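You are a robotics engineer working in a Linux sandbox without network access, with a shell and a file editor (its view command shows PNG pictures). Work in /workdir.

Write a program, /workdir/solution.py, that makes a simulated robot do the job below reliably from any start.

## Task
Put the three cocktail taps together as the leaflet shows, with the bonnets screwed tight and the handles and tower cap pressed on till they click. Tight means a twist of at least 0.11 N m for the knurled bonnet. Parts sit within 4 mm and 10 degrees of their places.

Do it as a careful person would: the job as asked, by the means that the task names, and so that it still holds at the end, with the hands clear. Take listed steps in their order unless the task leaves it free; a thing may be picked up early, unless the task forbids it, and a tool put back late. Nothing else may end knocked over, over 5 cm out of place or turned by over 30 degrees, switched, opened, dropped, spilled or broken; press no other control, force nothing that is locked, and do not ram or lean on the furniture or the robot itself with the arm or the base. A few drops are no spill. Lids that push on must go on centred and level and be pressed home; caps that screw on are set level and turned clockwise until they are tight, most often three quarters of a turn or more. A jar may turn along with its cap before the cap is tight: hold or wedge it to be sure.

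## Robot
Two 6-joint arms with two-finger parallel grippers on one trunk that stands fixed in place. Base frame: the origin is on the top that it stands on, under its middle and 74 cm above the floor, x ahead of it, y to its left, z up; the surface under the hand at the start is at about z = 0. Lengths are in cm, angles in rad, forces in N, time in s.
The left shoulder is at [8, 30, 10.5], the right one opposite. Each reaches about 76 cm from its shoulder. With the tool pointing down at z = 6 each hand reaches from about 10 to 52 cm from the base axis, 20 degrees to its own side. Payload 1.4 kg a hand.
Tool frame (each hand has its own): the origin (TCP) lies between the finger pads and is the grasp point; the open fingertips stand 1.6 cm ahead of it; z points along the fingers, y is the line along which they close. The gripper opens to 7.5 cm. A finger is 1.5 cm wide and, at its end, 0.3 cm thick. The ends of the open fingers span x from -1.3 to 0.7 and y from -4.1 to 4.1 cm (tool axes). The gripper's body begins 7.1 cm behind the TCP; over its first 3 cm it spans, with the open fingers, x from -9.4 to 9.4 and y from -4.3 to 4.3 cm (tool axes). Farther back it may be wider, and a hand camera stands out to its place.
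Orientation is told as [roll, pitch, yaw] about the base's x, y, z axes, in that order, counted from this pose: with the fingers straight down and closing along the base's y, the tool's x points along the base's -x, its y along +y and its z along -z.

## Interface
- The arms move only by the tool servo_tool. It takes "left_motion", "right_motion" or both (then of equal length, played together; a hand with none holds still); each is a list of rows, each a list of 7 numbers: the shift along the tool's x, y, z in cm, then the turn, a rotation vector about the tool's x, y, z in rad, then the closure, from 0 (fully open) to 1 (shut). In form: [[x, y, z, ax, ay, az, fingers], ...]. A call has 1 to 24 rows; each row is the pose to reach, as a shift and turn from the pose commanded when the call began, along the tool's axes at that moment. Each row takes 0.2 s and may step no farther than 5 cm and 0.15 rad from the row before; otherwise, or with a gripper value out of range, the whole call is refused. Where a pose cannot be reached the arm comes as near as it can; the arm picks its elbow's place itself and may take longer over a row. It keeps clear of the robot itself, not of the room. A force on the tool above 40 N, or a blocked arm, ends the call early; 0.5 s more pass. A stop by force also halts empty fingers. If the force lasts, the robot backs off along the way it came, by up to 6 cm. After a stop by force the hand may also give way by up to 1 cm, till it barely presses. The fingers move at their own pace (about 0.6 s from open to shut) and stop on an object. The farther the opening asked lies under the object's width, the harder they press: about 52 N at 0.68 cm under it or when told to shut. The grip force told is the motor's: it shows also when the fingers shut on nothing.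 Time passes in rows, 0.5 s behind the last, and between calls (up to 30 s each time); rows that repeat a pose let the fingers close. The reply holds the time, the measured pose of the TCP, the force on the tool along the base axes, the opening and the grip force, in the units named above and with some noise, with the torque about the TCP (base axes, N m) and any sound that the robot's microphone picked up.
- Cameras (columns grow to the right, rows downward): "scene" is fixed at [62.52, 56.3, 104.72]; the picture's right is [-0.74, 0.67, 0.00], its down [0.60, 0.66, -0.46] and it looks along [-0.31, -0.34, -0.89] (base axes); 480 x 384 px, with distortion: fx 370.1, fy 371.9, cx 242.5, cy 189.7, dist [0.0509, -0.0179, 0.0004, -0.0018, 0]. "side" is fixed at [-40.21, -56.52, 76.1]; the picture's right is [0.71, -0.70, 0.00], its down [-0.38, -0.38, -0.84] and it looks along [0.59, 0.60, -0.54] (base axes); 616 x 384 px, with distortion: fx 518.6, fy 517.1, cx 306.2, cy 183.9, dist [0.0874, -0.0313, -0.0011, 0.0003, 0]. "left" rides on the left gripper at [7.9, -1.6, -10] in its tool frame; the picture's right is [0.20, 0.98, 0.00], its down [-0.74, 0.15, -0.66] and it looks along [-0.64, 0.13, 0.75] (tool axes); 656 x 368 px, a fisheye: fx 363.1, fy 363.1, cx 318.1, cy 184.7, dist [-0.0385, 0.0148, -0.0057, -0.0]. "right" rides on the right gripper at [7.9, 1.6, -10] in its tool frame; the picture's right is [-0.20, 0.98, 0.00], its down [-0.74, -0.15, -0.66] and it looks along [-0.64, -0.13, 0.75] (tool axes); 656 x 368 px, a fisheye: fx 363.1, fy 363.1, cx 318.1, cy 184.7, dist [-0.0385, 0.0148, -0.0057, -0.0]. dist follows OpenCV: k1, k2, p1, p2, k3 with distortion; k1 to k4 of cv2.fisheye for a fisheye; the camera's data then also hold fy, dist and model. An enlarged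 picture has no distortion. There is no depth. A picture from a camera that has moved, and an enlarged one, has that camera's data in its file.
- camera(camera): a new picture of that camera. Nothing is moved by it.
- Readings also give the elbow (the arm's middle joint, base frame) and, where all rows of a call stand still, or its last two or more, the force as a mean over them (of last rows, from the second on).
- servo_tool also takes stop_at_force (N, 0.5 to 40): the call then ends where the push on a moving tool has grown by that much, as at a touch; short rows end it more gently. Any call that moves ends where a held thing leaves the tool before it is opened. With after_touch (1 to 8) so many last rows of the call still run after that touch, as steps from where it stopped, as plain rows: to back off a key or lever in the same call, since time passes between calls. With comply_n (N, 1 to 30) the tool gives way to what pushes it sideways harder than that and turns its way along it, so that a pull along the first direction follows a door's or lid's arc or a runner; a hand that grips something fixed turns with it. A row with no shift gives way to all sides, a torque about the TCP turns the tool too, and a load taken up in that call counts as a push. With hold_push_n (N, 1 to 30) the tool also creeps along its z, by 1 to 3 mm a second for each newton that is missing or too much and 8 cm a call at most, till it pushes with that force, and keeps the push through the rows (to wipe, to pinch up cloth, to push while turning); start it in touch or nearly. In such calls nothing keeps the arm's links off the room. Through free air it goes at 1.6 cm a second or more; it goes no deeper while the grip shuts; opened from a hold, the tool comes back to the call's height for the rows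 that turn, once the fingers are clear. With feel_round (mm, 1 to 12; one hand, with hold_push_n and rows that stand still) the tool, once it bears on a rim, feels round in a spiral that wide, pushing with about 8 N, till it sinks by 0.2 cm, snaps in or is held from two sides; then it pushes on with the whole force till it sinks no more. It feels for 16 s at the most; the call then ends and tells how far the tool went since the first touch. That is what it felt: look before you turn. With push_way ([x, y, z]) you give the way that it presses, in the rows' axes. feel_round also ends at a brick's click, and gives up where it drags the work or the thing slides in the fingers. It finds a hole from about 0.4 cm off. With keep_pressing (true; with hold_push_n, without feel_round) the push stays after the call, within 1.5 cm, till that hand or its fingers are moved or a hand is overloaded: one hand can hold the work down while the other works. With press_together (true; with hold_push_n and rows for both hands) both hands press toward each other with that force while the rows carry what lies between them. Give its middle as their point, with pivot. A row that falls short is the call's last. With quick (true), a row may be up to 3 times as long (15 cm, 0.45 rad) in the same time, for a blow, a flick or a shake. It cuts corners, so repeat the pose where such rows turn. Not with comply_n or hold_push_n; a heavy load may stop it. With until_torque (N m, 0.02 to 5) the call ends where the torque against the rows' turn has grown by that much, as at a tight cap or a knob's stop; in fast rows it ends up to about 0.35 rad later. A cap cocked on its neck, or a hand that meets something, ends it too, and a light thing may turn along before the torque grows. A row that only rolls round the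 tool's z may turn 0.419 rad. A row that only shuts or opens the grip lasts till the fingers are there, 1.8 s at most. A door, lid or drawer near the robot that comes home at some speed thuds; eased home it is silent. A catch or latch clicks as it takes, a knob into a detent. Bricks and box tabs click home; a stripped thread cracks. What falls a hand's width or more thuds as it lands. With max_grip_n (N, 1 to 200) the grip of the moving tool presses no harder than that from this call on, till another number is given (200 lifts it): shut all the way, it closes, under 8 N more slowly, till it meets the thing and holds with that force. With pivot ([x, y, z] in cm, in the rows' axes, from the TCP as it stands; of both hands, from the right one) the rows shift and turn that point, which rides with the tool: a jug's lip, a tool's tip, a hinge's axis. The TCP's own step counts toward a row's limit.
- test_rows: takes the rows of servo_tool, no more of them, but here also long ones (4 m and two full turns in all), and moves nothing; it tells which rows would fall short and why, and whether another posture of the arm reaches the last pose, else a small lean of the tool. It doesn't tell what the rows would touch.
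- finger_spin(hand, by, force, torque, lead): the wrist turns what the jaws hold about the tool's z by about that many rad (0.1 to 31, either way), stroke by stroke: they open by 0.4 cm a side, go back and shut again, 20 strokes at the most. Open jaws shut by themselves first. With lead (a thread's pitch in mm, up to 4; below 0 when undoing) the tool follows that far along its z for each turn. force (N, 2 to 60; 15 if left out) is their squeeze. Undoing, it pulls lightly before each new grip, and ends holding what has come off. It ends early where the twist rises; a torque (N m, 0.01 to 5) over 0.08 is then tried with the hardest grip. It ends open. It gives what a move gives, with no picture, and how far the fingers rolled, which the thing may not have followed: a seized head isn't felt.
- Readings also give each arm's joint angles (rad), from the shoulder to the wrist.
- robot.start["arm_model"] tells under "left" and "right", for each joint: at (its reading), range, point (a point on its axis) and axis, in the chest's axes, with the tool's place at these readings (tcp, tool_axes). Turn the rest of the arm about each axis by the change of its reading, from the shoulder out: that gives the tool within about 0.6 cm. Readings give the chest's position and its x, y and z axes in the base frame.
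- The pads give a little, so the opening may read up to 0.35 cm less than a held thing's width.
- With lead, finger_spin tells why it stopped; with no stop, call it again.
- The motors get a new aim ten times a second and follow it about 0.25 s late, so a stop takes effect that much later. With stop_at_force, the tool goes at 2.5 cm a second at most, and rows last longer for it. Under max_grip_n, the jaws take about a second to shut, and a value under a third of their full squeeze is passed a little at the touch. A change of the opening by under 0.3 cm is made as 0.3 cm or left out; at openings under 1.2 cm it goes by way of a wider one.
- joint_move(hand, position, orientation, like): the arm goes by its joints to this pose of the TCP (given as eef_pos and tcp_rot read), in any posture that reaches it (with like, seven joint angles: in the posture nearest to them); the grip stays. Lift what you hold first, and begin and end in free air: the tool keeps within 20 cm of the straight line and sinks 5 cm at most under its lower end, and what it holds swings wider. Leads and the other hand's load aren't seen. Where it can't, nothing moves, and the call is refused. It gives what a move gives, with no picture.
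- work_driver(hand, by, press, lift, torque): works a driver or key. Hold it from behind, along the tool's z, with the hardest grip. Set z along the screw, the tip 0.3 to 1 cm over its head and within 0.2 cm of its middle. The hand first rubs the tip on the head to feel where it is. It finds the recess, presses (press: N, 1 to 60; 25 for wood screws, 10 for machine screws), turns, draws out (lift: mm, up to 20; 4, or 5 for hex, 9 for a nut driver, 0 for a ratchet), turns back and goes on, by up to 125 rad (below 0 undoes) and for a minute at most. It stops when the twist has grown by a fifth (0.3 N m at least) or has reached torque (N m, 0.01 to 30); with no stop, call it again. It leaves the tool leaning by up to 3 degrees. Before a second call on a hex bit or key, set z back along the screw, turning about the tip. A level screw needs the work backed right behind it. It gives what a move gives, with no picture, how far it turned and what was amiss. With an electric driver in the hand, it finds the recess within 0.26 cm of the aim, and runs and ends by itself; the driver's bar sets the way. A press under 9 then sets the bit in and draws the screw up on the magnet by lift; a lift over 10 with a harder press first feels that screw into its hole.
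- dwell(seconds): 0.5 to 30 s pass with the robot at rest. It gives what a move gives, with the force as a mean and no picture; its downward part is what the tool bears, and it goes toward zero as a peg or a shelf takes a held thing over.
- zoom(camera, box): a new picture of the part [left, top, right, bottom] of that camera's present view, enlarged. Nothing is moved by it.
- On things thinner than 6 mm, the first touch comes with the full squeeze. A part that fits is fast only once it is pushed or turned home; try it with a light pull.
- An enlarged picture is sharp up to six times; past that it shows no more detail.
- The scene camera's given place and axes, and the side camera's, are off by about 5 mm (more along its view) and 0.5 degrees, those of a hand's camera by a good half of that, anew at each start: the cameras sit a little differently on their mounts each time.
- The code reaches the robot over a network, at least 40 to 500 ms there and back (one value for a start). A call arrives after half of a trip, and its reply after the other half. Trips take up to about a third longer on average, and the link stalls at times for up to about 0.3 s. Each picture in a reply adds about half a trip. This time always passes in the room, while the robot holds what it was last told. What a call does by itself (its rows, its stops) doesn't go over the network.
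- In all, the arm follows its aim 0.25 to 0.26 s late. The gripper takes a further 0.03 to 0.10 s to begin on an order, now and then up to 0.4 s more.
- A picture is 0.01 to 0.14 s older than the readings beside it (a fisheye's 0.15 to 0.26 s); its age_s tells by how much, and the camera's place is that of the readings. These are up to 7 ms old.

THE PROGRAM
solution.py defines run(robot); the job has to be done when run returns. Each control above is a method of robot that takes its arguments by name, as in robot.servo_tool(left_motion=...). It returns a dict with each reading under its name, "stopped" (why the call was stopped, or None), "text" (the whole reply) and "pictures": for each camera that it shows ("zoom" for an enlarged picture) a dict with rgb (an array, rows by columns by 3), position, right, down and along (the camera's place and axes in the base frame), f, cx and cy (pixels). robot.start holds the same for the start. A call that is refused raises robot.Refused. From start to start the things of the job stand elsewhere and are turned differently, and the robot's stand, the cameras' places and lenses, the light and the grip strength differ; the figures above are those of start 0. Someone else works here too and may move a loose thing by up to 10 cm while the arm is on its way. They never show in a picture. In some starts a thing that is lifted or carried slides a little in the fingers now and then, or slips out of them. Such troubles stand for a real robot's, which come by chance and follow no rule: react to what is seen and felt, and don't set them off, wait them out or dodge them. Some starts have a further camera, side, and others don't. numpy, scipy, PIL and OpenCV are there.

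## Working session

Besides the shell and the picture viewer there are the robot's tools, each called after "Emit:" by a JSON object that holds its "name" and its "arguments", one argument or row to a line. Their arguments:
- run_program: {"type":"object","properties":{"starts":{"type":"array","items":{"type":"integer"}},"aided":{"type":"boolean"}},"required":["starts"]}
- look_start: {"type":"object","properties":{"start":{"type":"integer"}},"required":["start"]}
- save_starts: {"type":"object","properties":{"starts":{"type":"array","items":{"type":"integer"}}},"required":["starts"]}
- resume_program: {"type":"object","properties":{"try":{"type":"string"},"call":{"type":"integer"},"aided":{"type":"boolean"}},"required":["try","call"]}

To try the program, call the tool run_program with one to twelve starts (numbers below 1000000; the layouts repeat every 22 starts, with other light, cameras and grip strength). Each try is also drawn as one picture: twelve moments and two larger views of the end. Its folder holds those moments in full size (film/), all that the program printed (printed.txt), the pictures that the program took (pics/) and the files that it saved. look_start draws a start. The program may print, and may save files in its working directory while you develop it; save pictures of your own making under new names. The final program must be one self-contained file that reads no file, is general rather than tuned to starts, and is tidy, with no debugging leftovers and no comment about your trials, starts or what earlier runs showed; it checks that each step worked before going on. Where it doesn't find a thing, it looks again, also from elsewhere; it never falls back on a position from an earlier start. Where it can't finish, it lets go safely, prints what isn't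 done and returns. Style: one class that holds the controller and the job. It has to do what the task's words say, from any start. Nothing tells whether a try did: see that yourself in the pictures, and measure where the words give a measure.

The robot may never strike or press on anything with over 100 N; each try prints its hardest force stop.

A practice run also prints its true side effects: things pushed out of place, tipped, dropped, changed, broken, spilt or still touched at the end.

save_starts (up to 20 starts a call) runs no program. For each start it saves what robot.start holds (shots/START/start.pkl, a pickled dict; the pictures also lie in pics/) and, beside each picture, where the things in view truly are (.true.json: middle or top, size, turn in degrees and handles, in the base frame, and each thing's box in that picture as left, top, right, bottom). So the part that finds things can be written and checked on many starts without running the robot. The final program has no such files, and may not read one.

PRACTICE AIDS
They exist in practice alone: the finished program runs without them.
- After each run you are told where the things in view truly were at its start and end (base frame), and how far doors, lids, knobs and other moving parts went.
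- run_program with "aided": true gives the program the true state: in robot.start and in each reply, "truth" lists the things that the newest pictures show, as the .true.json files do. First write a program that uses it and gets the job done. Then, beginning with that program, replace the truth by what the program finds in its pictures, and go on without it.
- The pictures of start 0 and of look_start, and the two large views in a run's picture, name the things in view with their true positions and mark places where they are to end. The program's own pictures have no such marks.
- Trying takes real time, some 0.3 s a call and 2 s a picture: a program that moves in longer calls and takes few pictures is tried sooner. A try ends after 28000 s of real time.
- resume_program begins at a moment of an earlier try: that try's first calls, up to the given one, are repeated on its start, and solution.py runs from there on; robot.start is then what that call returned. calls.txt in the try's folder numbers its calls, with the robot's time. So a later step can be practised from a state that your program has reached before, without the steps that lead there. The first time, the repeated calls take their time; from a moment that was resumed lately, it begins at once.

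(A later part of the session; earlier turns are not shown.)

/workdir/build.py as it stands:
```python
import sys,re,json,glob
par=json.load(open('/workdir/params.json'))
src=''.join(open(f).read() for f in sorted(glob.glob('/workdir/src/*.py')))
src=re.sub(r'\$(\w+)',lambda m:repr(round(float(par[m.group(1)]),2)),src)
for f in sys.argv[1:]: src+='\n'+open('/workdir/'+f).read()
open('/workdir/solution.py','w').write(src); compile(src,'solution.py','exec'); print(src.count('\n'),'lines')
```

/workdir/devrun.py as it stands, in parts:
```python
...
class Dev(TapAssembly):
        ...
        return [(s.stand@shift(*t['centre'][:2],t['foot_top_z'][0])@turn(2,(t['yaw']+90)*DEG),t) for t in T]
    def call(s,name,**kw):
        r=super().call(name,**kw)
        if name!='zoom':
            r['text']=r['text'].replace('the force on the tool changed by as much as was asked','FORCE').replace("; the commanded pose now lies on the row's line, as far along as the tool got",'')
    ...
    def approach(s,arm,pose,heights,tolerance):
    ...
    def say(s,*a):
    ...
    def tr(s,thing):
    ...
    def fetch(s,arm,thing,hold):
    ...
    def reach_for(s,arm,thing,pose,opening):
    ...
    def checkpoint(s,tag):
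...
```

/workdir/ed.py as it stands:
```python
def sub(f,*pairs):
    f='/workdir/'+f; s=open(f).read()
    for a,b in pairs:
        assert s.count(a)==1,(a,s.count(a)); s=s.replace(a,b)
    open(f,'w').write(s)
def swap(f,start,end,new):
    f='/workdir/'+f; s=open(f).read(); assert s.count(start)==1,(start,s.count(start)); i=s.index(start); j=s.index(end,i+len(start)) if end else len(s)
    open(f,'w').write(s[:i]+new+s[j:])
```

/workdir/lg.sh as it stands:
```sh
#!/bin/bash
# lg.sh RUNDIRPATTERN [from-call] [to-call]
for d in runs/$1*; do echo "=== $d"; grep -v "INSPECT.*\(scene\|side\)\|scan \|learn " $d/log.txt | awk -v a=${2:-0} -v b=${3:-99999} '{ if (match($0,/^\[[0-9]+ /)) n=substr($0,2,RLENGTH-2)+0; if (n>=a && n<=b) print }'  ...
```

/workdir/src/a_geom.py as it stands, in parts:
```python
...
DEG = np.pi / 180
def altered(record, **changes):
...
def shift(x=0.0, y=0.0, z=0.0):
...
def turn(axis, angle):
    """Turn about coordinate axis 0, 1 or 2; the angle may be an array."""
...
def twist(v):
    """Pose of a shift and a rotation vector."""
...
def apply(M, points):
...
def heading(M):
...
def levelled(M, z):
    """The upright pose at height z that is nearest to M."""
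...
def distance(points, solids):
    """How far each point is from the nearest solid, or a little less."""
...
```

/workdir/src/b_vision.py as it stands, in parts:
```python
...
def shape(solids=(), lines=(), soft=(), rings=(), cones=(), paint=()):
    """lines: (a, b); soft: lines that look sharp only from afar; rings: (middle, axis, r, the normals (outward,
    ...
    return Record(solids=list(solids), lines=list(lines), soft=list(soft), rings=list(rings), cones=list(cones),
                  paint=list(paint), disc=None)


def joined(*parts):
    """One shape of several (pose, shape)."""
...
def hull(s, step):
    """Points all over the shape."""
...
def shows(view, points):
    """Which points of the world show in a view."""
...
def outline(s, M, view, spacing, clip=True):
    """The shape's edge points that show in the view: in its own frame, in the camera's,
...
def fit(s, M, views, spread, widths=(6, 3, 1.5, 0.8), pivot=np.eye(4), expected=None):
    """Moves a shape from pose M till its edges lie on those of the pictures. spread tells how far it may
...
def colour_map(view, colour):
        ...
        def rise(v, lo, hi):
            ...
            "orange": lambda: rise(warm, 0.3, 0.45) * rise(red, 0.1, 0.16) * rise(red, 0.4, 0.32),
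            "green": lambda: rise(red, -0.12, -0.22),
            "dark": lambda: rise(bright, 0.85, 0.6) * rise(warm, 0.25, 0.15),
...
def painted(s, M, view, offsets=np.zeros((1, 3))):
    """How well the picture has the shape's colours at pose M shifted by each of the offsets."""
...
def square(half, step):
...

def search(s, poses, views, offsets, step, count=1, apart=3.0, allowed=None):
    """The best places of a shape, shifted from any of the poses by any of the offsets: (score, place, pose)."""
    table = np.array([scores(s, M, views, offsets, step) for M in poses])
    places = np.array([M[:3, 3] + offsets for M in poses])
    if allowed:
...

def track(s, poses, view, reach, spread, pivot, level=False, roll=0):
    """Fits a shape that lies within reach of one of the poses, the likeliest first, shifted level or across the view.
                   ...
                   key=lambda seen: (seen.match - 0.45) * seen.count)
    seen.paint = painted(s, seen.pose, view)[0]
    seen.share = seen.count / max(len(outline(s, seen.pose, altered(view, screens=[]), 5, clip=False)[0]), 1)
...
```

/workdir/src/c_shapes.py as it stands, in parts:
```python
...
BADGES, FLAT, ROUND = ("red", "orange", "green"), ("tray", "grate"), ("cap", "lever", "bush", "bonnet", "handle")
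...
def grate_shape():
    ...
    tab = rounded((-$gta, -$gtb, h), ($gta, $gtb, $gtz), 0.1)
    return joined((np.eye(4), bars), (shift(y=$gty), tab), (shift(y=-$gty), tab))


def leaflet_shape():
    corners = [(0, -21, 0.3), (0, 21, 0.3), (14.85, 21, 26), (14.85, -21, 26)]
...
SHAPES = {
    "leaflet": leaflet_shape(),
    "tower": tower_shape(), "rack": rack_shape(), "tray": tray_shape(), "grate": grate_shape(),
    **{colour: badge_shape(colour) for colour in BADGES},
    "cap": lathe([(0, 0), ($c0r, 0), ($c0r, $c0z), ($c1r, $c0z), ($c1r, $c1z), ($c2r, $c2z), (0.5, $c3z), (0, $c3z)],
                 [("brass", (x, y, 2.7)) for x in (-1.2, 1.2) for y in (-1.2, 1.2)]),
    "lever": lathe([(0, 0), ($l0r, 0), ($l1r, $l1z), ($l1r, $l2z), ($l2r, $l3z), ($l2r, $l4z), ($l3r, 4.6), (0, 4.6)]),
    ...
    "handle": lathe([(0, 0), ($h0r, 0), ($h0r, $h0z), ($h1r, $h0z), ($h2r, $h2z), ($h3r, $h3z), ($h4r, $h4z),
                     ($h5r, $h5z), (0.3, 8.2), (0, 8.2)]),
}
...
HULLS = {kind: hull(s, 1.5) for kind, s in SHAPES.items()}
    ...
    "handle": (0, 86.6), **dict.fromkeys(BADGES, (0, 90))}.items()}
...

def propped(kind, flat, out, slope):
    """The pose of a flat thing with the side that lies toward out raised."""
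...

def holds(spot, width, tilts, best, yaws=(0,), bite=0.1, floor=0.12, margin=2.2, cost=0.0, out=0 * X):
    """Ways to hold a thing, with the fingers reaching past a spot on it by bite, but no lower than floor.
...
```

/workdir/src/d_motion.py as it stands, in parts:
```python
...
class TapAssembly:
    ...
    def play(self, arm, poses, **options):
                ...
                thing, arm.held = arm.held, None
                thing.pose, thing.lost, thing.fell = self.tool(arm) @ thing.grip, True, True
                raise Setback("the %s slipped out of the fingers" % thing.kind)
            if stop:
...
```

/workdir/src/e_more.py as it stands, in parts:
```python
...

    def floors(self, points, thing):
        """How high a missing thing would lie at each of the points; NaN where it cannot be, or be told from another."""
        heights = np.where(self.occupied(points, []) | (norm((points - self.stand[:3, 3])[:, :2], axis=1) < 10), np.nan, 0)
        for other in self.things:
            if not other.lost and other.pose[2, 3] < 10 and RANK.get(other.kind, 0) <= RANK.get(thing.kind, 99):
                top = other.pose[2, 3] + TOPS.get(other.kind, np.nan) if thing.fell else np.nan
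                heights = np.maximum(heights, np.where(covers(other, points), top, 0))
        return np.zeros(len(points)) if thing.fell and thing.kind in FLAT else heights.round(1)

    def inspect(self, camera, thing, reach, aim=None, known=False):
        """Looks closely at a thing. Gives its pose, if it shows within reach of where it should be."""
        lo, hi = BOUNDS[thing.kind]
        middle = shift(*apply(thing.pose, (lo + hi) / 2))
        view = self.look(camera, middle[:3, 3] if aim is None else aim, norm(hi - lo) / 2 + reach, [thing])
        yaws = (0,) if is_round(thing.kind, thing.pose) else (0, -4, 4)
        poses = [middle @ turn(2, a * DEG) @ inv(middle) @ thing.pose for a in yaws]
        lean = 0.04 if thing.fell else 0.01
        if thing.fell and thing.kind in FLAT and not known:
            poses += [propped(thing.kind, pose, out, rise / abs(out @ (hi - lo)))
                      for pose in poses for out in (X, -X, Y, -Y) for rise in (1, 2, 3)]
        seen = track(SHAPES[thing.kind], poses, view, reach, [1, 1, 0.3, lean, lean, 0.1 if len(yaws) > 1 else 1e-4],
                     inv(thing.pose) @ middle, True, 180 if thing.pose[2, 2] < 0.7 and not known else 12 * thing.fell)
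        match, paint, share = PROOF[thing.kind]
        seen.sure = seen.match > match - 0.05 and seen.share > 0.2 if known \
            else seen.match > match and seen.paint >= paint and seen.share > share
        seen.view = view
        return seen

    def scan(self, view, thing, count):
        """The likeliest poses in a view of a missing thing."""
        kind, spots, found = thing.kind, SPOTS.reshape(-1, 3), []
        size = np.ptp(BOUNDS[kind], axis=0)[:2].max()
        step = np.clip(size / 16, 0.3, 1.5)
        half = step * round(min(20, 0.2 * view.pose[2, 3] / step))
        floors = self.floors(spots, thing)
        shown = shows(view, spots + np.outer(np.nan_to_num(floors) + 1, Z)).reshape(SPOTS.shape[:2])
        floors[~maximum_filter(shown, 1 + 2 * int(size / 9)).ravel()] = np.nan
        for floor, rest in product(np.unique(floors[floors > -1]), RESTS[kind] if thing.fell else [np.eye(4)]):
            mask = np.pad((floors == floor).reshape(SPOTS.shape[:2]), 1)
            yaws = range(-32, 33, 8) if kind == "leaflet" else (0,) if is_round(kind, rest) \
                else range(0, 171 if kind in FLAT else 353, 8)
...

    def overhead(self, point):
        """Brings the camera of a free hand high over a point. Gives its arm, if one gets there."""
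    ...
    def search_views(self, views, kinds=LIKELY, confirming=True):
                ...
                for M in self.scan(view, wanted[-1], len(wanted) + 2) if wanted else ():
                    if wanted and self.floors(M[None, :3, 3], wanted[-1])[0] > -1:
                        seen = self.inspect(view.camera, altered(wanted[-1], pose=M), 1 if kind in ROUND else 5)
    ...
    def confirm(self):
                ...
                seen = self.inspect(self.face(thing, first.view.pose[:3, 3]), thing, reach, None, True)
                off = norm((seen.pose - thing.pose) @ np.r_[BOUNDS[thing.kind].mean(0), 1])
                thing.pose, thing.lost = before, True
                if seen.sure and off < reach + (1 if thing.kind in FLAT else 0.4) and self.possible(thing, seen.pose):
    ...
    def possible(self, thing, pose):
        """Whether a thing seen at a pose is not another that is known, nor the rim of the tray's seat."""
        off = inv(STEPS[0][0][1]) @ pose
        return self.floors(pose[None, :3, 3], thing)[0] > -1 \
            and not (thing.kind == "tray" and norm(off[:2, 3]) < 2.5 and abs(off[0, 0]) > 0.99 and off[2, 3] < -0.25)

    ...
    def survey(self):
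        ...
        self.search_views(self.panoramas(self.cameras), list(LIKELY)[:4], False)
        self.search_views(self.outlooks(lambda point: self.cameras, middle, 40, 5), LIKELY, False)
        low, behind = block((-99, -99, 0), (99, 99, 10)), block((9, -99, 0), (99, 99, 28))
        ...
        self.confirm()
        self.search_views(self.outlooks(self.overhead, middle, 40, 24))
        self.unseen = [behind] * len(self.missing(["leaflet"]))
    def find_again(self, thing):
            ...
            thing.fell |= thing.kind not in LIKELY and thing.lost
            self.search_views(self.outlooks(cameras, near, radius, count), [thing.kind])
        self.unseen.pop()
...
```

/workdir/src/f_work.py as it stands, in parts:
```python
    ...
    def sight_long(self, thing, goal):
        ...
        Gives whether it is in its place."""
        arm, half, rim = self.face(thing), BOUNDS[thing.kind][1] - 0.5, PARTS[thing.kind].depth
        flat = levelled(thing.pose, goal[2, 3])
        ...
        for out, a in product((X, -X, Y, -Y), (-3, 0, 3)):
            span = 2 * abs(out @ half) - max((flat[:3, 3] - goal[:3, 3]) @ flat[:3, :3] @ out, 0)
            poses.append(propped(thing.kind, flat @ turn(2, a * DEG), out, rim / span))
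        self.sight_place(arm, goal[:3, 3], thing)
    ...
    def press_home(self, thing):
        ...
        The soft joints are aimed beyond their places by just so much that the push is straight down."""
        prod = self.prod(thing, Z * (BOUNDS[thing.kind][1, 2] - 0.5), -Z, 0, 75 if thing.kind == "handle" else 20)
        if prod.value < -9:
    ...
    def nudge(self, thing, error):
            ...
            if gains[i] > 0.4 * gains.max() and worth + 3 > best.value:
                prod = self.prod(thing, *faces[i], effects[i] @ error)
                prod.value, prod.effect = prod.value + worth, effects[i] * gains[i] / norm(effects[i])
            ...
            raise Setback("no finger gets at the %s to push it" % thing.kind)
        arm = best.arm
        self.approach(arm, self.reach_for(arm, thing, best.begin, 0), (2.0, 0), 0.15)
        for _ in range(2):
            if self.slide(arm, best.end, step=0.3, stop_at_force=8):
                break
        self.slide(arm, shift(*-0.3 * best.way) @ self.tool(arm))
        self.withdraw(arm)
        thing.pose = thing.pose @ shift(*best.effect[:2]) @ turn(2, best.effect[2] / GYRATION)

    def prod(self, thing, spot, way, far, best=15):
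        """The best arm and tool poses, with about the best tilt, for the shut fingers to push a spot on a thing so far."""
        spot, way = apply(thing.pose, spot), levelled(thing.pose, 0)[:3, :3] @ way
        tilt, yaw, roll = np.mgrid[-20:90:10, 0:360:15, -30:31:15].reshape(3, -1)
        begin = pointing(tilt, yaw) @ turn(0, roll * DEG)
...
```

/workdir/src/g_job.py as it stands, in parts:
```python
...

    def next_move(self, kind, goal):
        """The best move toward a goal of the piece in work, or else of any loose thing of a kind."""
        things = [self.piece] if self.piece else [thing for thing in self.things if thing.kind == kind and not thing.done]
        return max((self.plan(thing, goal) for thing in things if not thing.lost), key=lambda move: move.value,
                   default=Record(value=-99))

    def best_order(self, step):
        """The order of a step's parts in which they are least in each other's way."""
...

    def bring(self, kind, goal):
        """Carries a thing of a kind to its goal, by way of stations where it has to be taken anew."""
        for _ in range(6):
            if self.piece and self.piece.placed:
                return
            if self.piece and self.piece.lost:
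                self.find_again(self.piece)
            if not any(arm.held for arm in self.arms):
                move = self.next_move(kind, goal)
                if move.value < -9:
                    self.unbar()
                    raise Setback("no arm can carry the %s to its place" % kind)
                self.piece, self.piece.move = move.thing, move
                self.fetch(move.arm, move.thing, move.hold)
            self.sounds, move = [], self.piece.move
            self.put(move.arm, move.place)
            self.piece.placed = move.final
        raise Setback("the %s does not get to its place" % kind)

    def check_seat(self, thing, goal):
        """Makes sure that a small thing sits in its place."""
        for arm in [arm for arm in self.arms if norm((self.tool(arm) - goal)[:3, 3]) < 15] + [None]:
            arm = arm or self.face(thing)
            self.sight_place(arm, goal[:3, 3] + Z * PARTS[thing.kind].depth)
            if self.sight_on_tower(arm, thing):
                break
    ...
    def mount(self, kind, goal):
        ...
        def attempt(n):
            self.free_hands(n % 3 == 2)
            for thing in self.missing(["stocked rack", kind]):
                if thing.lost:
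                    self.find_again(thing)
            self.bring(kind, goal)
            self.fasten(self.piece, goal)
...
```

```bash
cd /workdir; cp -r src old/src_037; cat > e1.py <<'EOF'
from ed import sub, swap
sub('src/b_vision.py',
('''                  paint=list(paint), disc=None)''','''                  paint=list(paint), disc=None, pitch=0)'''),
('''            "green": lambda''','''            "brown": lambda: rise(warm, 0.08, 0.16) * rise(red, 0.03, 0.08) * rise(bright, 0.9, 0.55),
            "green": lambda'''),
)
swap('src/b_vision.py','def track(s, poses','    seen.paint = painted','''def evidence(seen):
    return (seen.match - 0.45) * seen.count


def judged(s, seen, view):
    """A fit with how well its colours agree and how much of the shape shows."""
    whole = len(outline(s, seen.pose, altered(view, screens=[]), 5, clip=False)[0])
    return altered(seen, paint=painted(s, seen.pose, view)[0], share=seen.count / max(whole, 1), view=view)


def track(s, poses, view, reach, spread, pivot, level=False, roll=0):
    """Fits a shape that lies within reach of one of the poses, the likeliest first, shifted level or across the view.
    A row of bars also fits some bars off, and a disc however it is turned: that is tried by up to roll degrees."""
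    ray = (poses[0] @ pivot)[:3, 3] - view.pose[:3, 3]
    scale = view.f / norm(ray)
    step = max(reach / 14, 3 / scale)
    offsets = square(reach, step)
    if not level:
        across = np.cross(ray, view.pose[:3, 0])
        offsets = offsets[:, :2] @ [v / norm(v) for v in (across, np.cross(ray, across))]
    starts = search(s, poses, [view], offsets, step, 3, 2.5 * step) + [(0, pose, pose) for pose in poses[:4]]
    widths = np.geomspace(0.9 * step * scale, 0.9, 6)
    seen = max((fit(s, M, [view], spread, widths, pivot, pose) for _, M, pose in starts), key=evidence)
    twins = [shift(y=k * s.pitch) for k in range(-3, 4) if s.pitch]
    if s.disc is not None and roll:
        twins, pivot = [s.disc @ turn(2, a * DEG) @ inv(s.disc) for a in range(-roll, roll + 1, 4)], s.disc
    seen = max((fit(s, seen.pose @ twin, [view], [0.15] * 3 + [0.02, 0.03, 0.05],
                    np.geomspace(0.06 * scale + 1, 0.9, 4), pivot) for twin in twins), key=evidence, default=seen)
    return judged(s, seen, view)
@@@''')
swap('src/b_vision.py','@@@',None,'')
sub('src/c_shapes.py',
('''    return joined((np.eye(4), bars), (shift(y=$gty), tab), (shift(y=-$gty), tab))''',
'''    return altered(joined((np.eye(4), bars), (shift(y=$gty), tab), (shift(y=-$gty), tab)), pitch=2 * $gs / 17)'''),
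('''def leaflet_shape():''','''def band(colour, r, *heights):
    """Paint all round a turned shape."""
    return [(colour, (r * np.cos(a), r * np.sin(a), z)) for a in np.arange(6) * 60 * DEG for z in heights]


def leaflet_shape():'''),
('''[("brass", (x, y, 2.7)) for x in (-1.2, 1.2) for y in (-1.2, 1.2)]),''','''band("brass", 1.7, 2.7) + band("brass", 2.7, 1.4)),'''),
('''($h5r, $h5z), (0.3, 8.2), (0, 8.2)]),''','''($h5r, $h5z), (0.3, 8.2), (0, 8.2)], band("brown", 1.1, 4.5, 6, 7.2)),'''),
)
swap('src/c_shapes.py','def propped(','def holds(','''def propped(kind, pose, out, rise, overhang=0.0):
    """The pose of a lying thing once that side of it which lies toward out rests on something."""
    flat = levelled(pose, 0)
    points = apply(inv(flat) @ pose, HULLS[kind])
    hinge = out * (points @ out).min() + Z * points[:, 2].min()
    slope = np.arctan(rise / (np.ptp(points @ out) - overhang))
    return flat @ twist(np.r_[hinge, np.cross(out, Z) * slope]) @ shift(*-hinge) @ inv(flat) @ pose


def middle_of(kind, pose):
    return apply(pose, BOUNDS[kind].mean(0))


''')
sub('src/f_work.py',
('''        arm, half, rim = self.face(thing), BOUNDS[thing.kind][1] - 0.5, PARTS[thing.kind].depth''','''        arm, rim = self.face(thing), PARTS[thing.kind].depth'''),
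('''            span = 2 * abs(out @ half) - max((flat[:3, 3] - goal[:3, 3]) @ flat[:3, :3] @ out, 0)
            poses.append(propped(thing.kind, flat @ turn(2, a * DEG), out, rim / span))''',
'''            overhang = max((flat[:3, 3] - goal[:3, 3]) @ flat[:3, :3] @ out, 0)
            poses.append(propped(thing.kind, flat @ turn(2, a * DEG), out, rim, overhang))'''),
)
EOF
python3 e1.py; grep -n "def track" -A28 src/b_vision.py | tail -8; cat dev.py; cat st4.py; cat study3.py
```

```text
310-    widths = np.geomspace(0.9 * step * scale, 0.9, 6)
311-    seen = max((fit(s, M, [view], spread, widths, pivot, pose) for _, M, pose in starts), key=evidence)
312-    twins = [shift(y=k * s.pitch) for k in range(-3, 4) if s.pitch]
313-    if s.disc is not None and roll:
314-        twins, pivot = [s.disc @ turn(2, a * DEG) @ inv(s.disc) for a in range(-roll, roll + 1, 4)], s.disc
315-    seen = max((fit(s, seen.pose @ twin, [view], [0.15] * 3 + [0.02, 0.03, 0.05],
316-                    np.geomspace(0.06 * scale + 1, 0.9, 4), pivot) for twin in twins), key=evidence, default=seen)
317-    return judged(s, seen, view)
import json,re,pickle,glob,sys,time
import numpy as np, cv2
np.set_printoptions(suppress=True,precision=3,linewidth=190)
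def params(): return json.load(open('/workdir/params.json'))
def subst(src,par,nd=3): return re.sub(r'\$(\w+)',lambda m:repr(round(float(par[m.group(1)]),nd)),src)
def source(f): return open('/workdir/src/'+f).read()
exec(source('a_geom.py')+source('b_vision.py'))
def shapes(par=None):
    g=dict(globals()); exec(subst(source('c_shapes.py'),par or params(),6),g); return g
exec(subst(source('c_shapes.py'),params()))
from tile import tile
def draw(s,M,view,im=None,k=1,col=(0,255,0),gamma=.7,spacing=5):
    if im is None: im=cv2.resize((255*(np.clip(view.rgb[:,:,::-1],0,255)/255)**gamma).astype(np.uint8),None,fx=k,fy=k,interpolation=cv2.INTER_CUBIC)
    for p in outline(s,M,view,spacing)[2]: cv2.circle(im,tuple(np.round(((p+.5)*k-.5)*16).astype(int)),14,col,-1,cv2.LINE_AA,4)
    return im
def pinhole(p,f=None,size=None):
    """remap a start picture to a pinhole one"""
    H,W=p['rgb'].shape[:2]; f=f or p['f']; w,h=size or (W,H); K=np.array([[p['f'],0,p['cx']],[0,p.get('fy',p['f']),p['cy']],[0,0,1]]); N=np.array([[f,0,w/2],[0,f,h/2],[0,0,1]])
    if p.get('model')=='fisheye': m=cv2.fisheye.initUndistortRectifyMap(K,np.array(p['dist']),np.eye(3),N,(w,h),cv2.CV_32FC1)
    else: m=cv2.initUndistortRectifyMap(K,np.array(p.get('dist',[0.]*5)),np.eye(3),N,(w,h),cv2.CV_32FC1)
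    return dict(p,rgb=cv2.remap(np.ascontiguousarray(p['rgb']),*m,cv2.INTER_CUBIC,borderMode=cv2.BORDER_REPLICATE),f=f,cx=w/2,cy=h/2)
def refine(groups,free,sched=(3,3,2,2,1.5,1.5,1,1,.8,.8),pw=20,save=True):
    """groups: Records with M, items=[(maker(g)->shape, view)], spread, pivot(optional)"""
    par=params(); n=len(free)
    for G in groups: G.M0=G.M.copy(); G.pivot=getattr(G,'pivot',np.eye(4))
    for sg in sched:
        g0=shapes(par); gs=[shapes({**par,f:par[f]+1e-4}) for f in free]
        A=np.zeros((n,n)); b=np.zeros(n); keep=[]
        for G in groups:
            rows=[]
            for mk,v in G.items:
                s=mk(g0); P,Q,uv,nr=outline(s,G.M,v,5); N=inv(v.pose)@G.M; eye=inv(N)[:3,3]; step=5*norm(eye)/v.f
                if not len(P): continue
                P0=edges(s,eye,step)[0]; idx=np.array([np.argmin(np.abs(P0-p).sum(1)) for p in P])
                g=v.f/Q[:,2:]*np.c_[nr,-(nr*Q[:,:2]).sum(1)/Q[:,2]]@N[:3,:3]; Jp=np.zeros((len(P),n))
                for j,gg in enumerate(gs):
                    P1=edges(mk(gg),eye,step)[0]
                    if P1.shape==P0.shape: Jp[:,j]=((P1-P0)[idx]*g).sum(1)/1e-4
                Jp[np.abs(Jp)>2e3]=0; g=g@G.pivot[:3,:3]
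                off,w=edge_peaks(v,uv,nr,int(3*sg+2)); a=w*np.exp(-.5*(off/sg)**2); tot=a.sum(1)
                rows.append(np.c_[g,np.cross(apply(inv(G.pivot),P),g),tot/(tot+.15),(a*off).sum(1)/(tot+1e-9),Jp])
            r=np.vstack(rows); Jm,W,tgt,Jp=r[:,:6],r[:,6],r[:,7],r[:,8:]; G.match=W.mean()
            pr=np.diag(np.square(2/np.array(G.spread))); sofar=untwist(inv(G.M0@G.pivot)@G.M@G.pivot)
            Hm=inv(Jm.T@(Jm*W[:,None])+pr); B=Jm.T@(Jp*W[:,None]); gm=Jm.T@(W*tgt)*1.3-pr@sofar
            A+=Jp.T@(Jp*W[:,None])-B.T@Hm@B; b+=Jp.T@(W*tgt)*1.3-B.T@Hm@gm; keep.append((Hm,B,gm))
        x=np.linalg.solve(A+pw*np.eye(n),b)
        for f,d in zip(free,x): par[f]=round(par[f]+float(d),4)
        for G,(Hm,B,gm) in zip(groups,keep): G.M=G.M@G.pivot@twist(Hm@(gm-B@x))@inv(G.pivot)
    print({k:round(par[k],3) for k in free}); print(np.round([G.match for G in groups],2))
    if save: json.dump(par,open('/workdir/params.json','w'))
    return shapes(par)
def setp(**kw):
    p=params(); p.update(kw); json.dump(p,open('/workdir/params.json','w'))
def base_of(h): return shift(6,30*SIDE[h])
def grid(r,step,dims=2):
    a=np.arange(-r,r+1e-6,step); return np.array([(x,y,0) for x in a for y in a])
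def coarse(s,M,v,r=3,step=.4,yaws=(0,),depths=(0,)):
    """shift across the view"""
    best=(-9,M); d=apply(M,(0,0,0))-v.pose[:3,3]; d/=norm(d); u=np.cross(d,v.pose[:3,0]); u/=norm(u); off=grid(r,step)@np.array([u,np.cross(d,u),d])
    for a in yaws:
        for dd in depths:
            N=shift(*(d*dd))@M@turn(2,a*DEG); sc=scores(s,N,[v],off,step); i=sc.argmax()
            if sc[i]>best[0]: best=(sc[i],shift(*off[i])@N)
    return best[1]
def handview(e,mount=np.eye(4)):
    h=e['h']; v=make_view(e['pic']); F=base_of(h)@read_pose(e['read'],h); v.pose=F@mount@inv(F)@v.pose; v.screens=moved(F,fingers(e['read'][h+'_width']).solids); v.tool=F; return v
def load_class():
    exec(subst(''.join(open(f).read() for f in sorted(glob.glob('/workdir/src/[d-z]*.py'))),params()),globals()); return TapAssembly
def lastrun(): return sorted(glob.glob('/workdir/runs/*'))[-1]
def state(run,n):
    T=load_class(); d=T.__new__(T); vars(d).update(pickle.load(open(glob.glob('/workdir/runs/%03d_*/state_%d.pkl'%(run,n))[0],'rb'))); [setattr(a,'name',a.hand) for a in d.arms if hasattr(a,'hand')]; return d
def loadpic(f):
    j=json.load(open(f[:-4]+'.json')); j['rgb']=cv2.imread(f)[:,:,::-1]; return make_view(j)
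def runpics(run):
    L=pickle.load(open(run+'/log.pkl','rb')); zs=[e[0] for e in L['log'] if e[1]=='zoom']
    return L,dict(zip(zs,sorted(glob.glob(run+'/pics/*_zoom.png'),key=lambda f:int(f.split('/')[-1].split('_')[0]))[-len(zs):]))
def laststate(run):
    T=load_class(); d=T.__new__(T); f=max(glob.glob(run+'/state_*.pkl'),key=lambda f:int(f.split('_')[-1][:-4])); vars(d).update(pickle.load(open(f,'rb'))); return d
def replay(d,L,P,n,but=()):
    """the view of call n, situated as things are in d"""
    v=loadpic(P[n]); v.n=n; d.reply=[e[3] for e in L['log'] if e[0]<=n and 't' in e[3]][-1]
    for a in d.arms: a.read=read_pose(d.reply,a.name)
    sn=next((s for s in L['snaps'] if s['n']==n),None)
    if sn: v.arm=next(a for a in d.arms if a.name==sn['hand']); v.arm.read=sn['told']@inv(v.arm.mount); v.joints=d.joints(v.arm)
    else: v.pose=next(c for c in d.cameras if c.name==next(e[2]['camera'] for e in L['log'] if e[0]==n)).pose
    return d.situate(v,but)
KINDS={'drip tray':'tray','drip grate':'grate','negroni badge':'red','spritz badge':'orange','mojito badge':'green','valve lever':'lever','nylon bush':'bush','knurled bonnet':'bonnet','tap handle':'handle','tower cap':'cap'}
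def truths(S,stand,L=None):
    T={}
    for ts in [json.load(open(f))['things'] for f in glob.glob(f'/workdir/shots/{S}/pics/*.true.json')]+([e[3].get('truth') or [] for e in L['log']] if L else []):
        for t in ts: T[(t['name'],round(t['centre'][0]),round(t['centre'][1]))]=t
    out=[Record(kind=KINDS[t['name']],pose=stand@shift(*t['centre'][:2],t['foot_top_z'][0])@turn(2,(t['yaw']+90)*DEG)) for t in T.values()]
    red=next(t for t in out if t.kind=='red'); return out+[Record(kind='rack',pose=levelled(red.pose,0))]
def endstate(run):
    """state at the end of a run"""
    if isinstance(run,str) and '/' not in run: run='/workdir/runs/'+run
    d=laststate(run); L=pickle.load(open(run+'/log.pkl','rb')); d.things=L['things']; d.stand=L['stand']
    for a,s in zip(d.arms,L['arms']): vars(a).update(s)
    d.reply=[e[3] for e in L['log'] if 't' in e[3]][-1]; return d,L
from study3 import *
import copy
rng=np.random.default_rng(int(sys.argv[1]))
want=sys.argv[3].split(',')
d=world(sys.argv[2])
for step in STEPS:
    for kind,goal in step:
        m=d.next_move(kind,goal)
        if m.value<-9: continue
        t=m.thing; p0=t.pose.copy()
        if kind in want:
          want.remove(kind)
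          for rest in RESTS[kind]:
            for n in range(6):
              for _ in range(100):
                u=rng.uniform(-.1,1.1); p=p0[:3,3]*(1-u)+goal[:3,3]*u+rng.normal(size=3)*5; p[2]=0
                t.pose=shift(*p)@turn(2,rng.uniform(0,6.28))@rest; t.lost=True; t.fell=True
                f=d.floors(apply(t.pose,HULLS[kind]),t)
                if np.isfinite(f).all() and np.ptp(f)<.1:
                    t.pose=shift(z=f[0])@t.pose; t.lost=False
                    if distance(apply(t.pose,HULLS[kind])+.1*Z,d.solids([t])).min()>0: break
              t.tumbled=True; d.piece=t; out=[]; P=t.pose.copy(); t0=time.time()
              for hop in range(4):
                m=d.next_move(kind,goal)
                if m.value<-9:
                    holds=PARTS[kind].holds+PARTS[kind].rescue
                    out.append('NONE take %.1f'%max(d.grips(a,t,t.pose,holds)[0].max() for a in d.arms)); break
                out.append(name(m)); t.pose=m.place
                if m.final: break
              print(kind,'up %.1f'%P[2,2],P[:3,3].round(0),round(heading(P)/DEG),out,round(time.time()-t0),flush=True); d.piece=None
        t.pose=goal; t.done=t.placed=True; t.lost=t.fell=False
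from dev import *
import dev
def world(run):
    T=load_class(); d=T.__new__(T); f=min(glob.glob('/workdir/runs/'+run+'/state_*.pkl'),key=lambda f:int(f.split('_')[-1][:-4])); vars(d).update(pickle.load(open(f,'rb')))
    for t in d.things: t.tumbled=getattr(t,'tumbled',False)
    for a in d.arms: a.barred=[]; a.read=chain(d.parking(a))[6]; a.drift=np.eye(4)
    d.room=[np.array([[-1.0, 0, 0, -TABLE[1][0]]]), np.array([[0, -1.0, 0, -TABLE[1][1]]])] + moved(d.stand, [cone(4.5, 0, 4.5, 10), rod((0, 0, 7), (-25, 0, 66), 3)] + [S for y in (30, -30) for S in moved(shift(6, y), [cone(4, 0, 6.5, 16), block((-3.6, -10, 0), (3.6, 10, 0.2))])])
    d.reply={'left_width':7.5,'right_width':7.5,'t':0}
    return d
def name(m):
    k=m.thing.kind; h=m.hold
    return '%s%d%s%s(%.1f)'%(m.arm.name[0],round(np.arccos(-h.pose[2,2])/DEG),'R' if k in BADGES and h.width>2 else 'x' if k=='tray' and h.out[0] else '','' if m.final else '>',m.value)
def sim(d,kind,goal,routes=True):
    out=[]; d.piece=None
    for hop in range(6):
        t0=time.time(); m=d.next_move(kind,goal)
        if m.value<-9: out.append('NONE'); break
        s=name(m); d.piece=t=m.thing; arm=m.arm
        if routes:
            try:
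                pose=d.grips(arm,t,t.pose,[m.hold])[1][0]; t.pose=pose@inv(m.hold.pose); arm.width=m.hold.opening
                d.route(arm,d.parking(arm),d.joints_for(arm,shift(z=2)@pose@shift(z=-3)))
                t.grip=inv(m.hold.pose); t.hold=m.hold; arm.held=t
                p2=d.grips(arm,t,m.place,[m.hold],True)[1][0]; L=PARTS[kind].lift
                p=d.route(arm,d.joints_for(arm,shift(z=L)@pose),d.joints_for(arm,shift(z=L)@p2))
                P=d.frames(arm,spaced(p,3))[6]@t.grip; tl=np.arccos(np.clip(P[:,:3,2]@P[-1,:3,2],-1,1).min())/DEG
                if tl>25: s+='~%d'%tl
            except dev.Setback as e: s+='!ROUTE'
            arm.held=None; arm.width=7.5
        if time.time()-t0>12: s+='[%ds]'%(time.time()-t0)
        out.append(s); t.pose=m.place
        if m.final: break
    t=d.piece or next((t for t in d.things if t.kind==kind and not t.done and not t.lost),None)
    if t: t.pose=goal; t.done=t.placed=True
    if t and kind=='bonnet':
        try: a,h,p=d.choose_stroke(t); out.append('s%s%d'%(a.name[0],len(p)))
        except dev.Setback: out.append('sNONE')
        t.pose=shift(z=-.5)@goal
    if t and PARTS[kind].click:
        p=d.prod(t,Z*(BOUNDS[kind][1,2]-.5),-Z,0,75 if kind=='handle' else 20); out.append('p%.1f'%p.value)
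    d.piece=None
    return kind[:3]+':'+','.join(out)
if __name__=='__main__':
    for run in sys.argv[1:]:
        d=world(run); row=[]; t0=time.time()
        for step in STEPS:
            for kind,goal in (d.best_order(step) if len(step)>1 else step): row.append(sim(d,kind,goal))
        print(run,round(time.time()-t0),*row,flush=True)
```

```bash
cd /workdir; cat > e1.py <<'EOF'
from ed import sub, swap
swap('src/e_more.py','    def floors(','    def overhead(','''    def floors(self, points, thing):
        """How high a missing thing would lie at each of the points; NaN where it cannot be, or be told from another."""
        heights = np.where(self.occupied(points, []) | (norm((points - self.stand[:3, 3])[:, :2], axis=1) < 10), np.nan, 0)
        for other in self.things:
            if other.lost or other.pose[2, 3] > 10:
                continue
            if thing.fell and thing.kind not in FLAT and other.kind in TOPS:
                heights = np.maximum(heights, covers(other, points) * (other.pose[2, 3] + TOPS[other.kind]))
            elif not thing.fell and RANK.get(other.kind, 0) <= RANK.get(thing.kind, 99):
                heights[covers(other, points)] = np.nan
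        return heights.round(1)

    def inspect(self, camera, thing, reach, aim=None, known=False):
        """Looks closely at a thing. Gives its pose, if it shows within reach of where it should be."""
        middle = shift(*middle_of(thing.kind, thing.pose))
        view = self.look(camera, middle[:3, 3] if aim is None else aim,
                         norm(np.ptp(BOUNDS[thing.kind], axis=0)) / 2 + reach, [thing])
        yaws = (0,) if is_round(thing.kind, thing.pose) else (0, -4, 4)
        poses = [middle @ turn(2, a * DEG) @ inv(middle) @ thing.pose for a in yaws]
        if thing.fell and not known:
            poses += [propped(thing.kind, pose, out, rise) for pose in poses for out in (X, -X, Y, -Y)
                      for rise in ((1, 2, 3) if thing.kind in FLAT else (0.7, 1.5))]
        lean = 0.04 if thing.fell else 0.01
        seen = track(SHAPES[thing.kind], poses, view, reach, [1, 1, 0.3, lean, lean, 0.1 if len(yaws) > 1 else 1e-4],
                     inv(thing.pose) @ middle, True, 180 if thing.pose[2, 2] < 0.7 and not known else 12 * thing.fell)
        match, paint, share = PROOF[thing.kind]
        seen.sure = seen.match > match - 0.05 and seen.share > 0.2 if known \\
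            else seen.match > match and seen.paint >= paint and seen.share > share
        return seen

    def scan(self, view, thing, count):
        """The likeliest poses in a view of a missing thing."""
        kind, spots, found = thing.kind, SPOTS.reshape(-1, 3), []
        size = np.ptp(BOUNDS[kind], axis=0)[:2].max()
        step = np.clip(size / 16, 0.3, 1.5)
        half = step * round(min(20, 0.2 * view.pose[2, 3] / step))
        floors = self.floors(spots, thing)
        shown = shows(view, spots + np.outer(np.nan_to_num(floors) + 1, Z)).reshape(SPOTS.shape[:2])
        floors[~maximum_filter(shown, 1 + 2 * int(size / 9)).ravel()] = np.nan
        for floor, rest in product(np.unique(floors[floors > -1]), RESTS[kind] if thing.fell else [np.eye(4)]):
            mask = maximum_filter(np.pad((floors == floor).reshape(SPOTS.shape[:2]), 1), 1 + 2 * thing.fell)
            yaws = range(-32, 33, 8) if kind == "leaflet" else (0,) if is_round(kind, rest) \\
                else range(0, 171 if kind in FLAT else 353, 8)
            rest = shift(*-middle_of(kind, rest)[:2] * thing.fell) @ rest
            poses = [shift(*tile + floor * Z) @ turn(2, a * DEG) @ rest for a in yaws
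                     for tile in np.unique(np.round(spots[floors == floor] / (2 * half)), axis=0) * 2 * half]

            def allowed(places):
                return mask[tuple(np.clip((places[:, :2] - TABLE[0]) / 2 + 1.5, 0, np.add(SPOTS.shape[:2], 1))
                                  .astype(int).T)]

            found += search(SHAPES[kind], poses, [altered(view, screens=[])], square(half, step), step,
                            count + 4 * thing.fell, max(2, size / 4), allowed, BOUNDS[kind].mean(0) * thing.fell)
        if thing.fell:
            found = [(self.merit(view, thing, M, step), M) for score, M, _ in found if score > 0.15]
        found.sort(key=lambda place: -place[0])
        return [M for score, M, *_ in found[:count] if score > (0 if thing.fell else LIKELY[kind])]

    def merit(self, view, thing, pose, step):
        """How far above doubt it is that a view shows a fallen thing within a step of a pose."""
        s, middle = SHAPES[thing.kind], shift(*middle_of(thing.kind, pose))
        widths = np.geomspace(1 + step * view.f / norm((middle - view.pose)[:3, 3]), 0.9, 4)
        seen = judged(s, fit(s, pose, [view], [0.5, 0.5, 0.2, 0.03, 0.03, 0.1], widths, inv(pose) @ middle), view)
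        return (seen.match + 0.3 * seen.paint - 0.4) * min(seen.share, 0.8) * self.possible(thing, seen.pose)

    def outlooks(self, cameras, thing, near, radius, count):
        """Views of where a thing may lie about a point, each of where earlier ones showed least."""
        spots = SPOTS[::2, ::2].reshape(-1, 3)
        spots = spots + np.outer(self.floors(spots, thing) + 1, Z)
        spots = spots[spots[:, 2] > 0]
        need = np.exp(-np.square(norm(spots[:, :2] - near[:2], axis=1) / radius))
        around = np.exp(-np.square(cdist(spots, spots) / 12))
        for n in range(count):
            middle = spots[(around @ need).argmax()]
            for camera in cameras(middle):
                view = self.look(camera, middle, min(radius, 22))
                need[shows(view, spots)] *= 0.3
                yield view
            need[norm(spots - middle, axis=1) < 9] *= 0.5

''')
sub('src/b_vision.py',
('''def search(s, poses, views, offsets, step, count=1, apart=3.0, allowed=None):''','''def search(s, poses, views, offsets, step, count=1, apart=3.0, allowed=None, mark=0 * X):'''),
('''    places = np.array([M[:3, 3] + offsets for M in poses])''','''    places = np.array([apply(M, mark) + offsets for M in poses])'''))
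sub('src/e_more.py',
('''                    if wanted and self.floors(M[None, :3, 3], wanted[-1])[0] > -1:''','''                    if wanted and self.possible(wanted[-1], M):'''),
('''                off = norm((seen.pose - thing.pose) @ np.r_[BOUNDS[thing.kind].mean(0), 1])
''','''                off = norm(middle_of(thing.kind, seen.pose) - middle_of(thing.kind, thing.pose))
                seen.sure &= not thing.fell or seen.share > 0.45 and seen.match > PROOF[thing.kind][0] - 0.02
'''),
('''        off = inv(STEPS[0][0][1]) @ pose
        return self.floors(pose[None, :3, 3], thing)[0] > -1 \\
''','''        off, middle = inv(STEPS[0][0][1]) @ pose, middle_of(thing.kind, pose)[None]
        inside = thing.fell and distance(middle + 0.3 * Z, self.solids([thing]))[0] < 0
        return self.floors(middle, thing)[0] > -1 and not inside \\
'''),
('''self.outlooks(lambda point: self.cameras, middle, 40, 5), LIKELY, False)''','''self.outlooks(lambda point: self.cameras, self.things[-1], middle, 40, 5), LIKELY, False)'''),
('''self.outlooks(self.overhead, middle, 40, 24))''','''self.outlooks(self.overhead, thing_at("bonnet", None), middle, 40, 24))'''),
('''self.outlooks(cameras, near, radius, count), [thing.kind])''','''self.outlooks(cameras, thing, near, radius, count), [thing.kind])'''),
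)
sub('src/d_motion.py',
('''                thing.pose, thing.lost, thing.fell = self.tool(arm) @ thing.grip, True, True
''','''                thing.pose[:3, 3] = (thing.pose[:3, 3] + 2 * self.tool(arm)[:3, 3]) / 3
                thing.lost = thing.fell = True
'''))
sub('src/c_shapes.py',
('''def holds(spot''','''def pushes(kind, pose):
    """Where and which way a thing can be pushed along."""
    if kind in FLAT:
        return [(apply(pose, spot), levelled(pose, 0)[:3, :3] @ way) for spot, way in PARTS[kind].faces]
    points = apply(pose, hull(SHAPES[kind], 0.3))
    foot = np.r_[middle_of(kind, pose)[:2], points[:, 2].min() + 0.2]
    ways = turn(2, heading(pose) + np.arange(12) * 30 * DEG)[:, :3, :3]
    return [(foot + R[:, 0] * local[np.abs(local[:, 1]) < 1, 0].min(), R[:, 0]) for R in ways
            for local in [(points - foot) @ R]]


def pushed(kind, pose, spot, way, far):
    """The pose of a thing once a spot on it is pushed so far."""
    middle = shift(*middle_of(kind, pose))
    lever = np.cross(spot - middle[:3, 3], way)[2] / GYRATION
    return middle @ twist(np.r_[way, 0, 0, lever / GYRATION] * far / (1 + lever ** 2)) @ inv(middle) @ pose


def holds(spot'''))
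sub('src/f_work.py',
('''self.prod(thing, Z * (BOUNDS[thing.kind][1, 2] - 0.5), -Z, 0, 75 if thing.kind == "handle" else 20)''',
 '''self.prod(thing, apply(thing.pose, Z * (BOUNDS[thing.kind][1, 2] - 0.5)), -Z, 0,
                         75 if thing.kind == "handle" else 20)'''),
('''self.prod(thing, *faces[i], effects[i] @ error)''','''self.prod(thing, *pushes(thing.kind, thing.pose)[i], effects[i] @ error)'''),
('''        arm = best.arm
        self.approach(arm, self.reach_for(arm, thing, best.begin, 0), (2.0, 0), 0.15)
        for _ in range(2):
            if self.slide(arm, best.end, step=0.3, stop_at_force=8):
                break
        self.slide(arm, shift(*-0.3 * best.way) @ self.tool(arm))
        self.withdraw(arm)
        thing.pose = thing.pose @ shift(*best.effect[:2]) @ turn(2, best.effect[2] / GYRATION)
''','''        self.push(thing, best)
        thing.pose = thing.pose @ shift(*best.effect[:2]) @ turn(2, best.effect[2] / GYRATION)

    def push(self, thing, prod):
        arm = prod.arm
        self.approach(arm, self.reach_for(arm, thing, prod.begin, 0), (2.0, 0), 0.15)
        for _ in range(2):
            if self.slide(arm, prod.end, step=0.3, stop_at_force=8):
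                break
        self.slide(arm, shift(*-0.3 * prod.way) @ self.tool(arm))
        self.withdraw(arm)

    def shove(self, thing, goal):
        """Makes the first of some pushes that take a thing from where no hand can grasp it to where one can."""
        kind, start, solids = thing.kind, thing.pose, self.solids([thing]) + self.room
        feet = [self.foot(arm, arm.flaws)[:2, 3] for arm in self.arms]

        def gap(pose):
            return min(distance(apply(pose, HULLS[kind]) + 0.3 * Z, solids).min(), 0)

        def promise(pose):
            headroom = distance(middle_of(kind, pose) + np.outer((3, 7, 11), Z), solids).clip(0, 7).mean()
            return headroom - max(abs(cdist(apply(pose, HULLS[kind])[:, :2], feet).min() - 35), 10)

        def value(pose):
            thing.pose = pose
            worth, thing.pose = self.plan(thing, goal).value, start
            return worth

        ways = [Record(pose=start, first=None)]
        for _ in range(7):
            further = {}
            for way, far in product(ways, (3, 6)):
                for spot, toward in pushes(kind, way.pose):
                    half, pose = (pushed(kind, way.pose, spot, toward, far * k) for k in (0.5, 1))
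                    near = cdist([spot[:2], (spot + far * toward)[:2]], feet).max(0).min() < 70
                    if near and min(gap(half), gap(pose)) > gap(way.pose) - 0.1:
                        first = way.first or self.prod(thing, spot, toward, far)
                        first.after = pose if way.first is None else first.after
                        if first.value > -9:
                            further.setdefault(tuple((pose[:2] * [5, 5, 5, 0.5]).round().ravel()),
                                               Record(pose=pose, first=first))
            ways = sorted(further.values(), key=lambda way: -promise(way.pose))[:20]
            worth, way = max(((value(way.pose), way) for way in ways[:8]), key=lambda v: v[0], default=(-99, None))
            if worth > -9:
                self.push(thing, way.first)
                thing.pose = way.first.after
                break
        thing.lost = thing.fell = True
        if worth < -9:
            raise Setback("no arm can carry the %s to its place" % kind)
'''),
('''        spot, way = apply(thing.pose, spot), levelled(thing.pose, 0)[:3, :3] @ way
''',''),
)
swap('src/g_job.py','    def next_move(','    def best_order','''    def next_move(self, kind, goal):
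        """The best move toward a goal of any loose thing of a kind. One that sits on the tower comes first."""
        things = [thing for thing in self.things if thing.kind == kind and not (thing.done or thing.lost)]
        return max((self.plan(thing, goal) for thing in list(filter(self.on_tower, things)) or things),
                   key=lambda move: move.value, default=Record(value=-99, thing=None))

''')
swap('src/g_job.py','    def bring(','    def check_seat','''    def bring(self, kind, goal):
        """Carries a thing of a kind to its goal, by way of stations where it has to be taken anew."""
        for _ in range(16):
            if self.piece and self.piece.placed:
                return
            for thing in self.missing(["stocked rack", kind]):
                if thing.lost:
                    self.find_again(thing)
            if not any(arm.held for arm in self.arms):
                move = self.next_move(kind, goal)
                self.piece = move.thing
                if move.value < -9:
                    if any(arm.barred for arm in self.arms):
                        self.unbar()
                    elif self.piece:
                        self.shove(self.piece, goal)
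                    continue
                self.piece.move = move
                self.fetch(move.arm, move.thing, move.hold)
            self.sounds, move = [], self.piece.move
            self.put(move.arm, move.place)
            self.piece.placed = move.final
        raise Setback("the %s does not get to its place" % kind)

''')
sub('src/g_job.py',('''            for thing in self.missing(["stocked rack", kind]):
                if thing.lost:
                    self.find_again(thing)
            self.bring(kind, goal)''','''            self.bring(kind, goal)'''))
sub('devrun.py',('''    def call(s,name,**kw):
        r=super().call(name,**kw)
''','''    drop=False; carrying=None
    def travel(s,arm,goal):
        s.carrying=arm if arm.held else None
        try: super().travel(arm,goal)
        finally: s.carrying=None
    def shove(s,thing,goal):
        t=time.time(); s.say('SHOVE',thing.kind,thing.pose[:3,3]); super().shove(thing,goal); s.say('shoved',thing.pose[:3,3],heading(thing.pose)/DEG,round(time.time()-t),*s.tr(thing))
    def find_again(s,thing):
        t=time.time(); s.say('FIND',thing.kind)
        try: super().find_again(thing)
        finally: s.say('FOUND' if not thing.lost else 'NOTFOUND',thing.kind,round(time.time()-t),*(() if thing.pose is None else (apply(inv(s.stand),middle_of(thing.kind,thing.pose)),'tilt',np.arccos(thing.pose[2,2])/DEG,*s.tr(thing))))
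    def call(s,name,**kw):
        if s.drop and s.carrying and name=='servo_tool':
            arm=s.carrying; key=arm.name+'_motion'; s.drop=False; rows=kw[key]
            k=int(s.random.integers(4,10) if s.random.random()<.75 else s.random.integers(4,max(len(rows)-2,5))); rows=[list(r) for r in rows[:k]]
            for r in rows[-2:]: r[6]=max(0.,1-(arm.held.hold.width+1.5)/7.5)
            super().call(name,**{key:rows}); s.say('DROP',arm.held.kind,k,s.pose_of(arm.held)[:3,3]); kw={key:[[0.]*6+[1.]]*5}
        r=super().call(name,**kw)
'''))
sub('study3.py',("p=d.prod(t,Z*(BOUNDS[kind][1,2]-.5),-Z","p=d.prod(t,apply(t.pose,Z*(BOUNDS[kind][1,2]-.5)),-Z"))
EOF
python3 e1.py; python3 build.py devrun.py x6.py; ls runs | tail -30; grep -n "thing.pose\b" src/d_motion.py
```

```text
2214 lines
029_start0
030_start0
030_start1
030_start2
030_start4
031_start0
031_start1
031_start2
031_start4
032_start3
032_start5
033_start0
035_start45
035_start46
035_start48
035_start50
035_start51
035_start52
035_start53
035_start54
035_start55
035_start56
035_start57
035_start58
036_start47
036_start67
036_start68
036_start79
037_start76
037_start79
112:            local = apply(inv(thing.pose), middles)
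221:                thing.pose[:3, 3] = (thing.pose[:3, 3] + 2 * self.tool(arm)[:3, 3]) / 3
```

```bash
cd /workdir; cat > e1.py <<'EOF'
from ed import sub, swap
sub('src/d_motion.py',
('''                thing.pose[:3, 3] = (thing.pose[:3, 3] + 2 * self.tool(arm)[:3, 3]) / 3
                thing.lost = thing.fell = True
''','''                thing.pose, thing.lost, thing.fell = shift(*(thing.pose + 2 * self.tool(arm))[:3, 3] / 3), True, True
'''))
EOF
python3 e1.py; cat > x9.py <<'EOF'
STATE=('037_start76',429)
def experiment(d):
    def go(n):
        for kind,goal in d.todo[:1]:
            d.say('STEP',kind,goal[:3,3]); d.mount(kind,goal); d.checkpoint('done '+kind)
        # the fallen one next
    d.persist(go,1)
    for t in d.things:
        if t.kind=='handle' and not t.done: 
            m=d.plan(t,d.todo[-1][1]); d.say('plan',t.pose[:3,3],t.lost,t.tumbled,m.value,m.final)
    print('LEFT',[k for k,g in d.todo])
EOF
python3 build.py devrun.py x9.py; ls runs/037_start76; head -3 runs/037_start76/calls.txt; W=160 ./lg.sh 037_start76 420 432
```

```text
2216 lines
calls.txt
film
film.png
log.pkl
log.txt
pics
printed.txt
solution.py
state_133.pkl
state_198.pkl
state_230.pkl
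state_253.pkl
state_272.pkl
state_291.pkl
state_311.pkl
state_334.pkl
state_420.pkl
state_429.pkl
state_588.pkl
state_79.pkl
1 3.0 s servo_tool
2 7.7 s servo_tool
3 7.9 s zoom
=== runs/037_start76
[420 912s] sight_on_tower match 0.65 215 moved mm [0.5 2.2 -0.6] deg [1.5 -0.2 0. ]
[420 912s] SEEN bonnet True [-9.98 8.05 18.54] [1.5 -0.2 0. ] tilt 1.47 true [29.3, -1.7, 19.7] [18.6, 20.8] -24.0 0
[420 912s] checkpoint done bonnet 866
[420 912s] STEP handle [-10.03 7.8 20.9 ]
[420 912s] fetch handle right tilt 35.0 w 2.36 [0. 0. 0.]
[423 920s] INSPECT handle right sure match 0.78 paint 0.0 share 0.91 n 214 at [7.51 -33.69 1.3 ] -17.65 tilt 0.15
[426 927s] approach off mm [0.6 0.4 0. ] deg [-0.1 0.2 0.2] F [0.6, 0.6, 1.2] T [0.02, 0.02, 0.0] w 4.62 0.1
[428 931s] lifted off mm [0. 0. 0.] deg [0. 0. -0.] F [1.8, 0.5, -1.2] T [0.01, -0.05, 0.03] w 2.29 52.4
[428 931s] carry handle 67 85 top 27.33 tilt 9.45 cpu 1.3
[429 934s] > {} ['heard: thud', 'stopped in row 6 (right hand): the held thing left the tool; the commanded pose is now the measured one']
[429 934s] SETBACK the handle slipped out of the fingers true [46.7, -36.0, 5.5] [1.4, 9.6] -88.0 0
[429 934s] checkpoint setback 882
```

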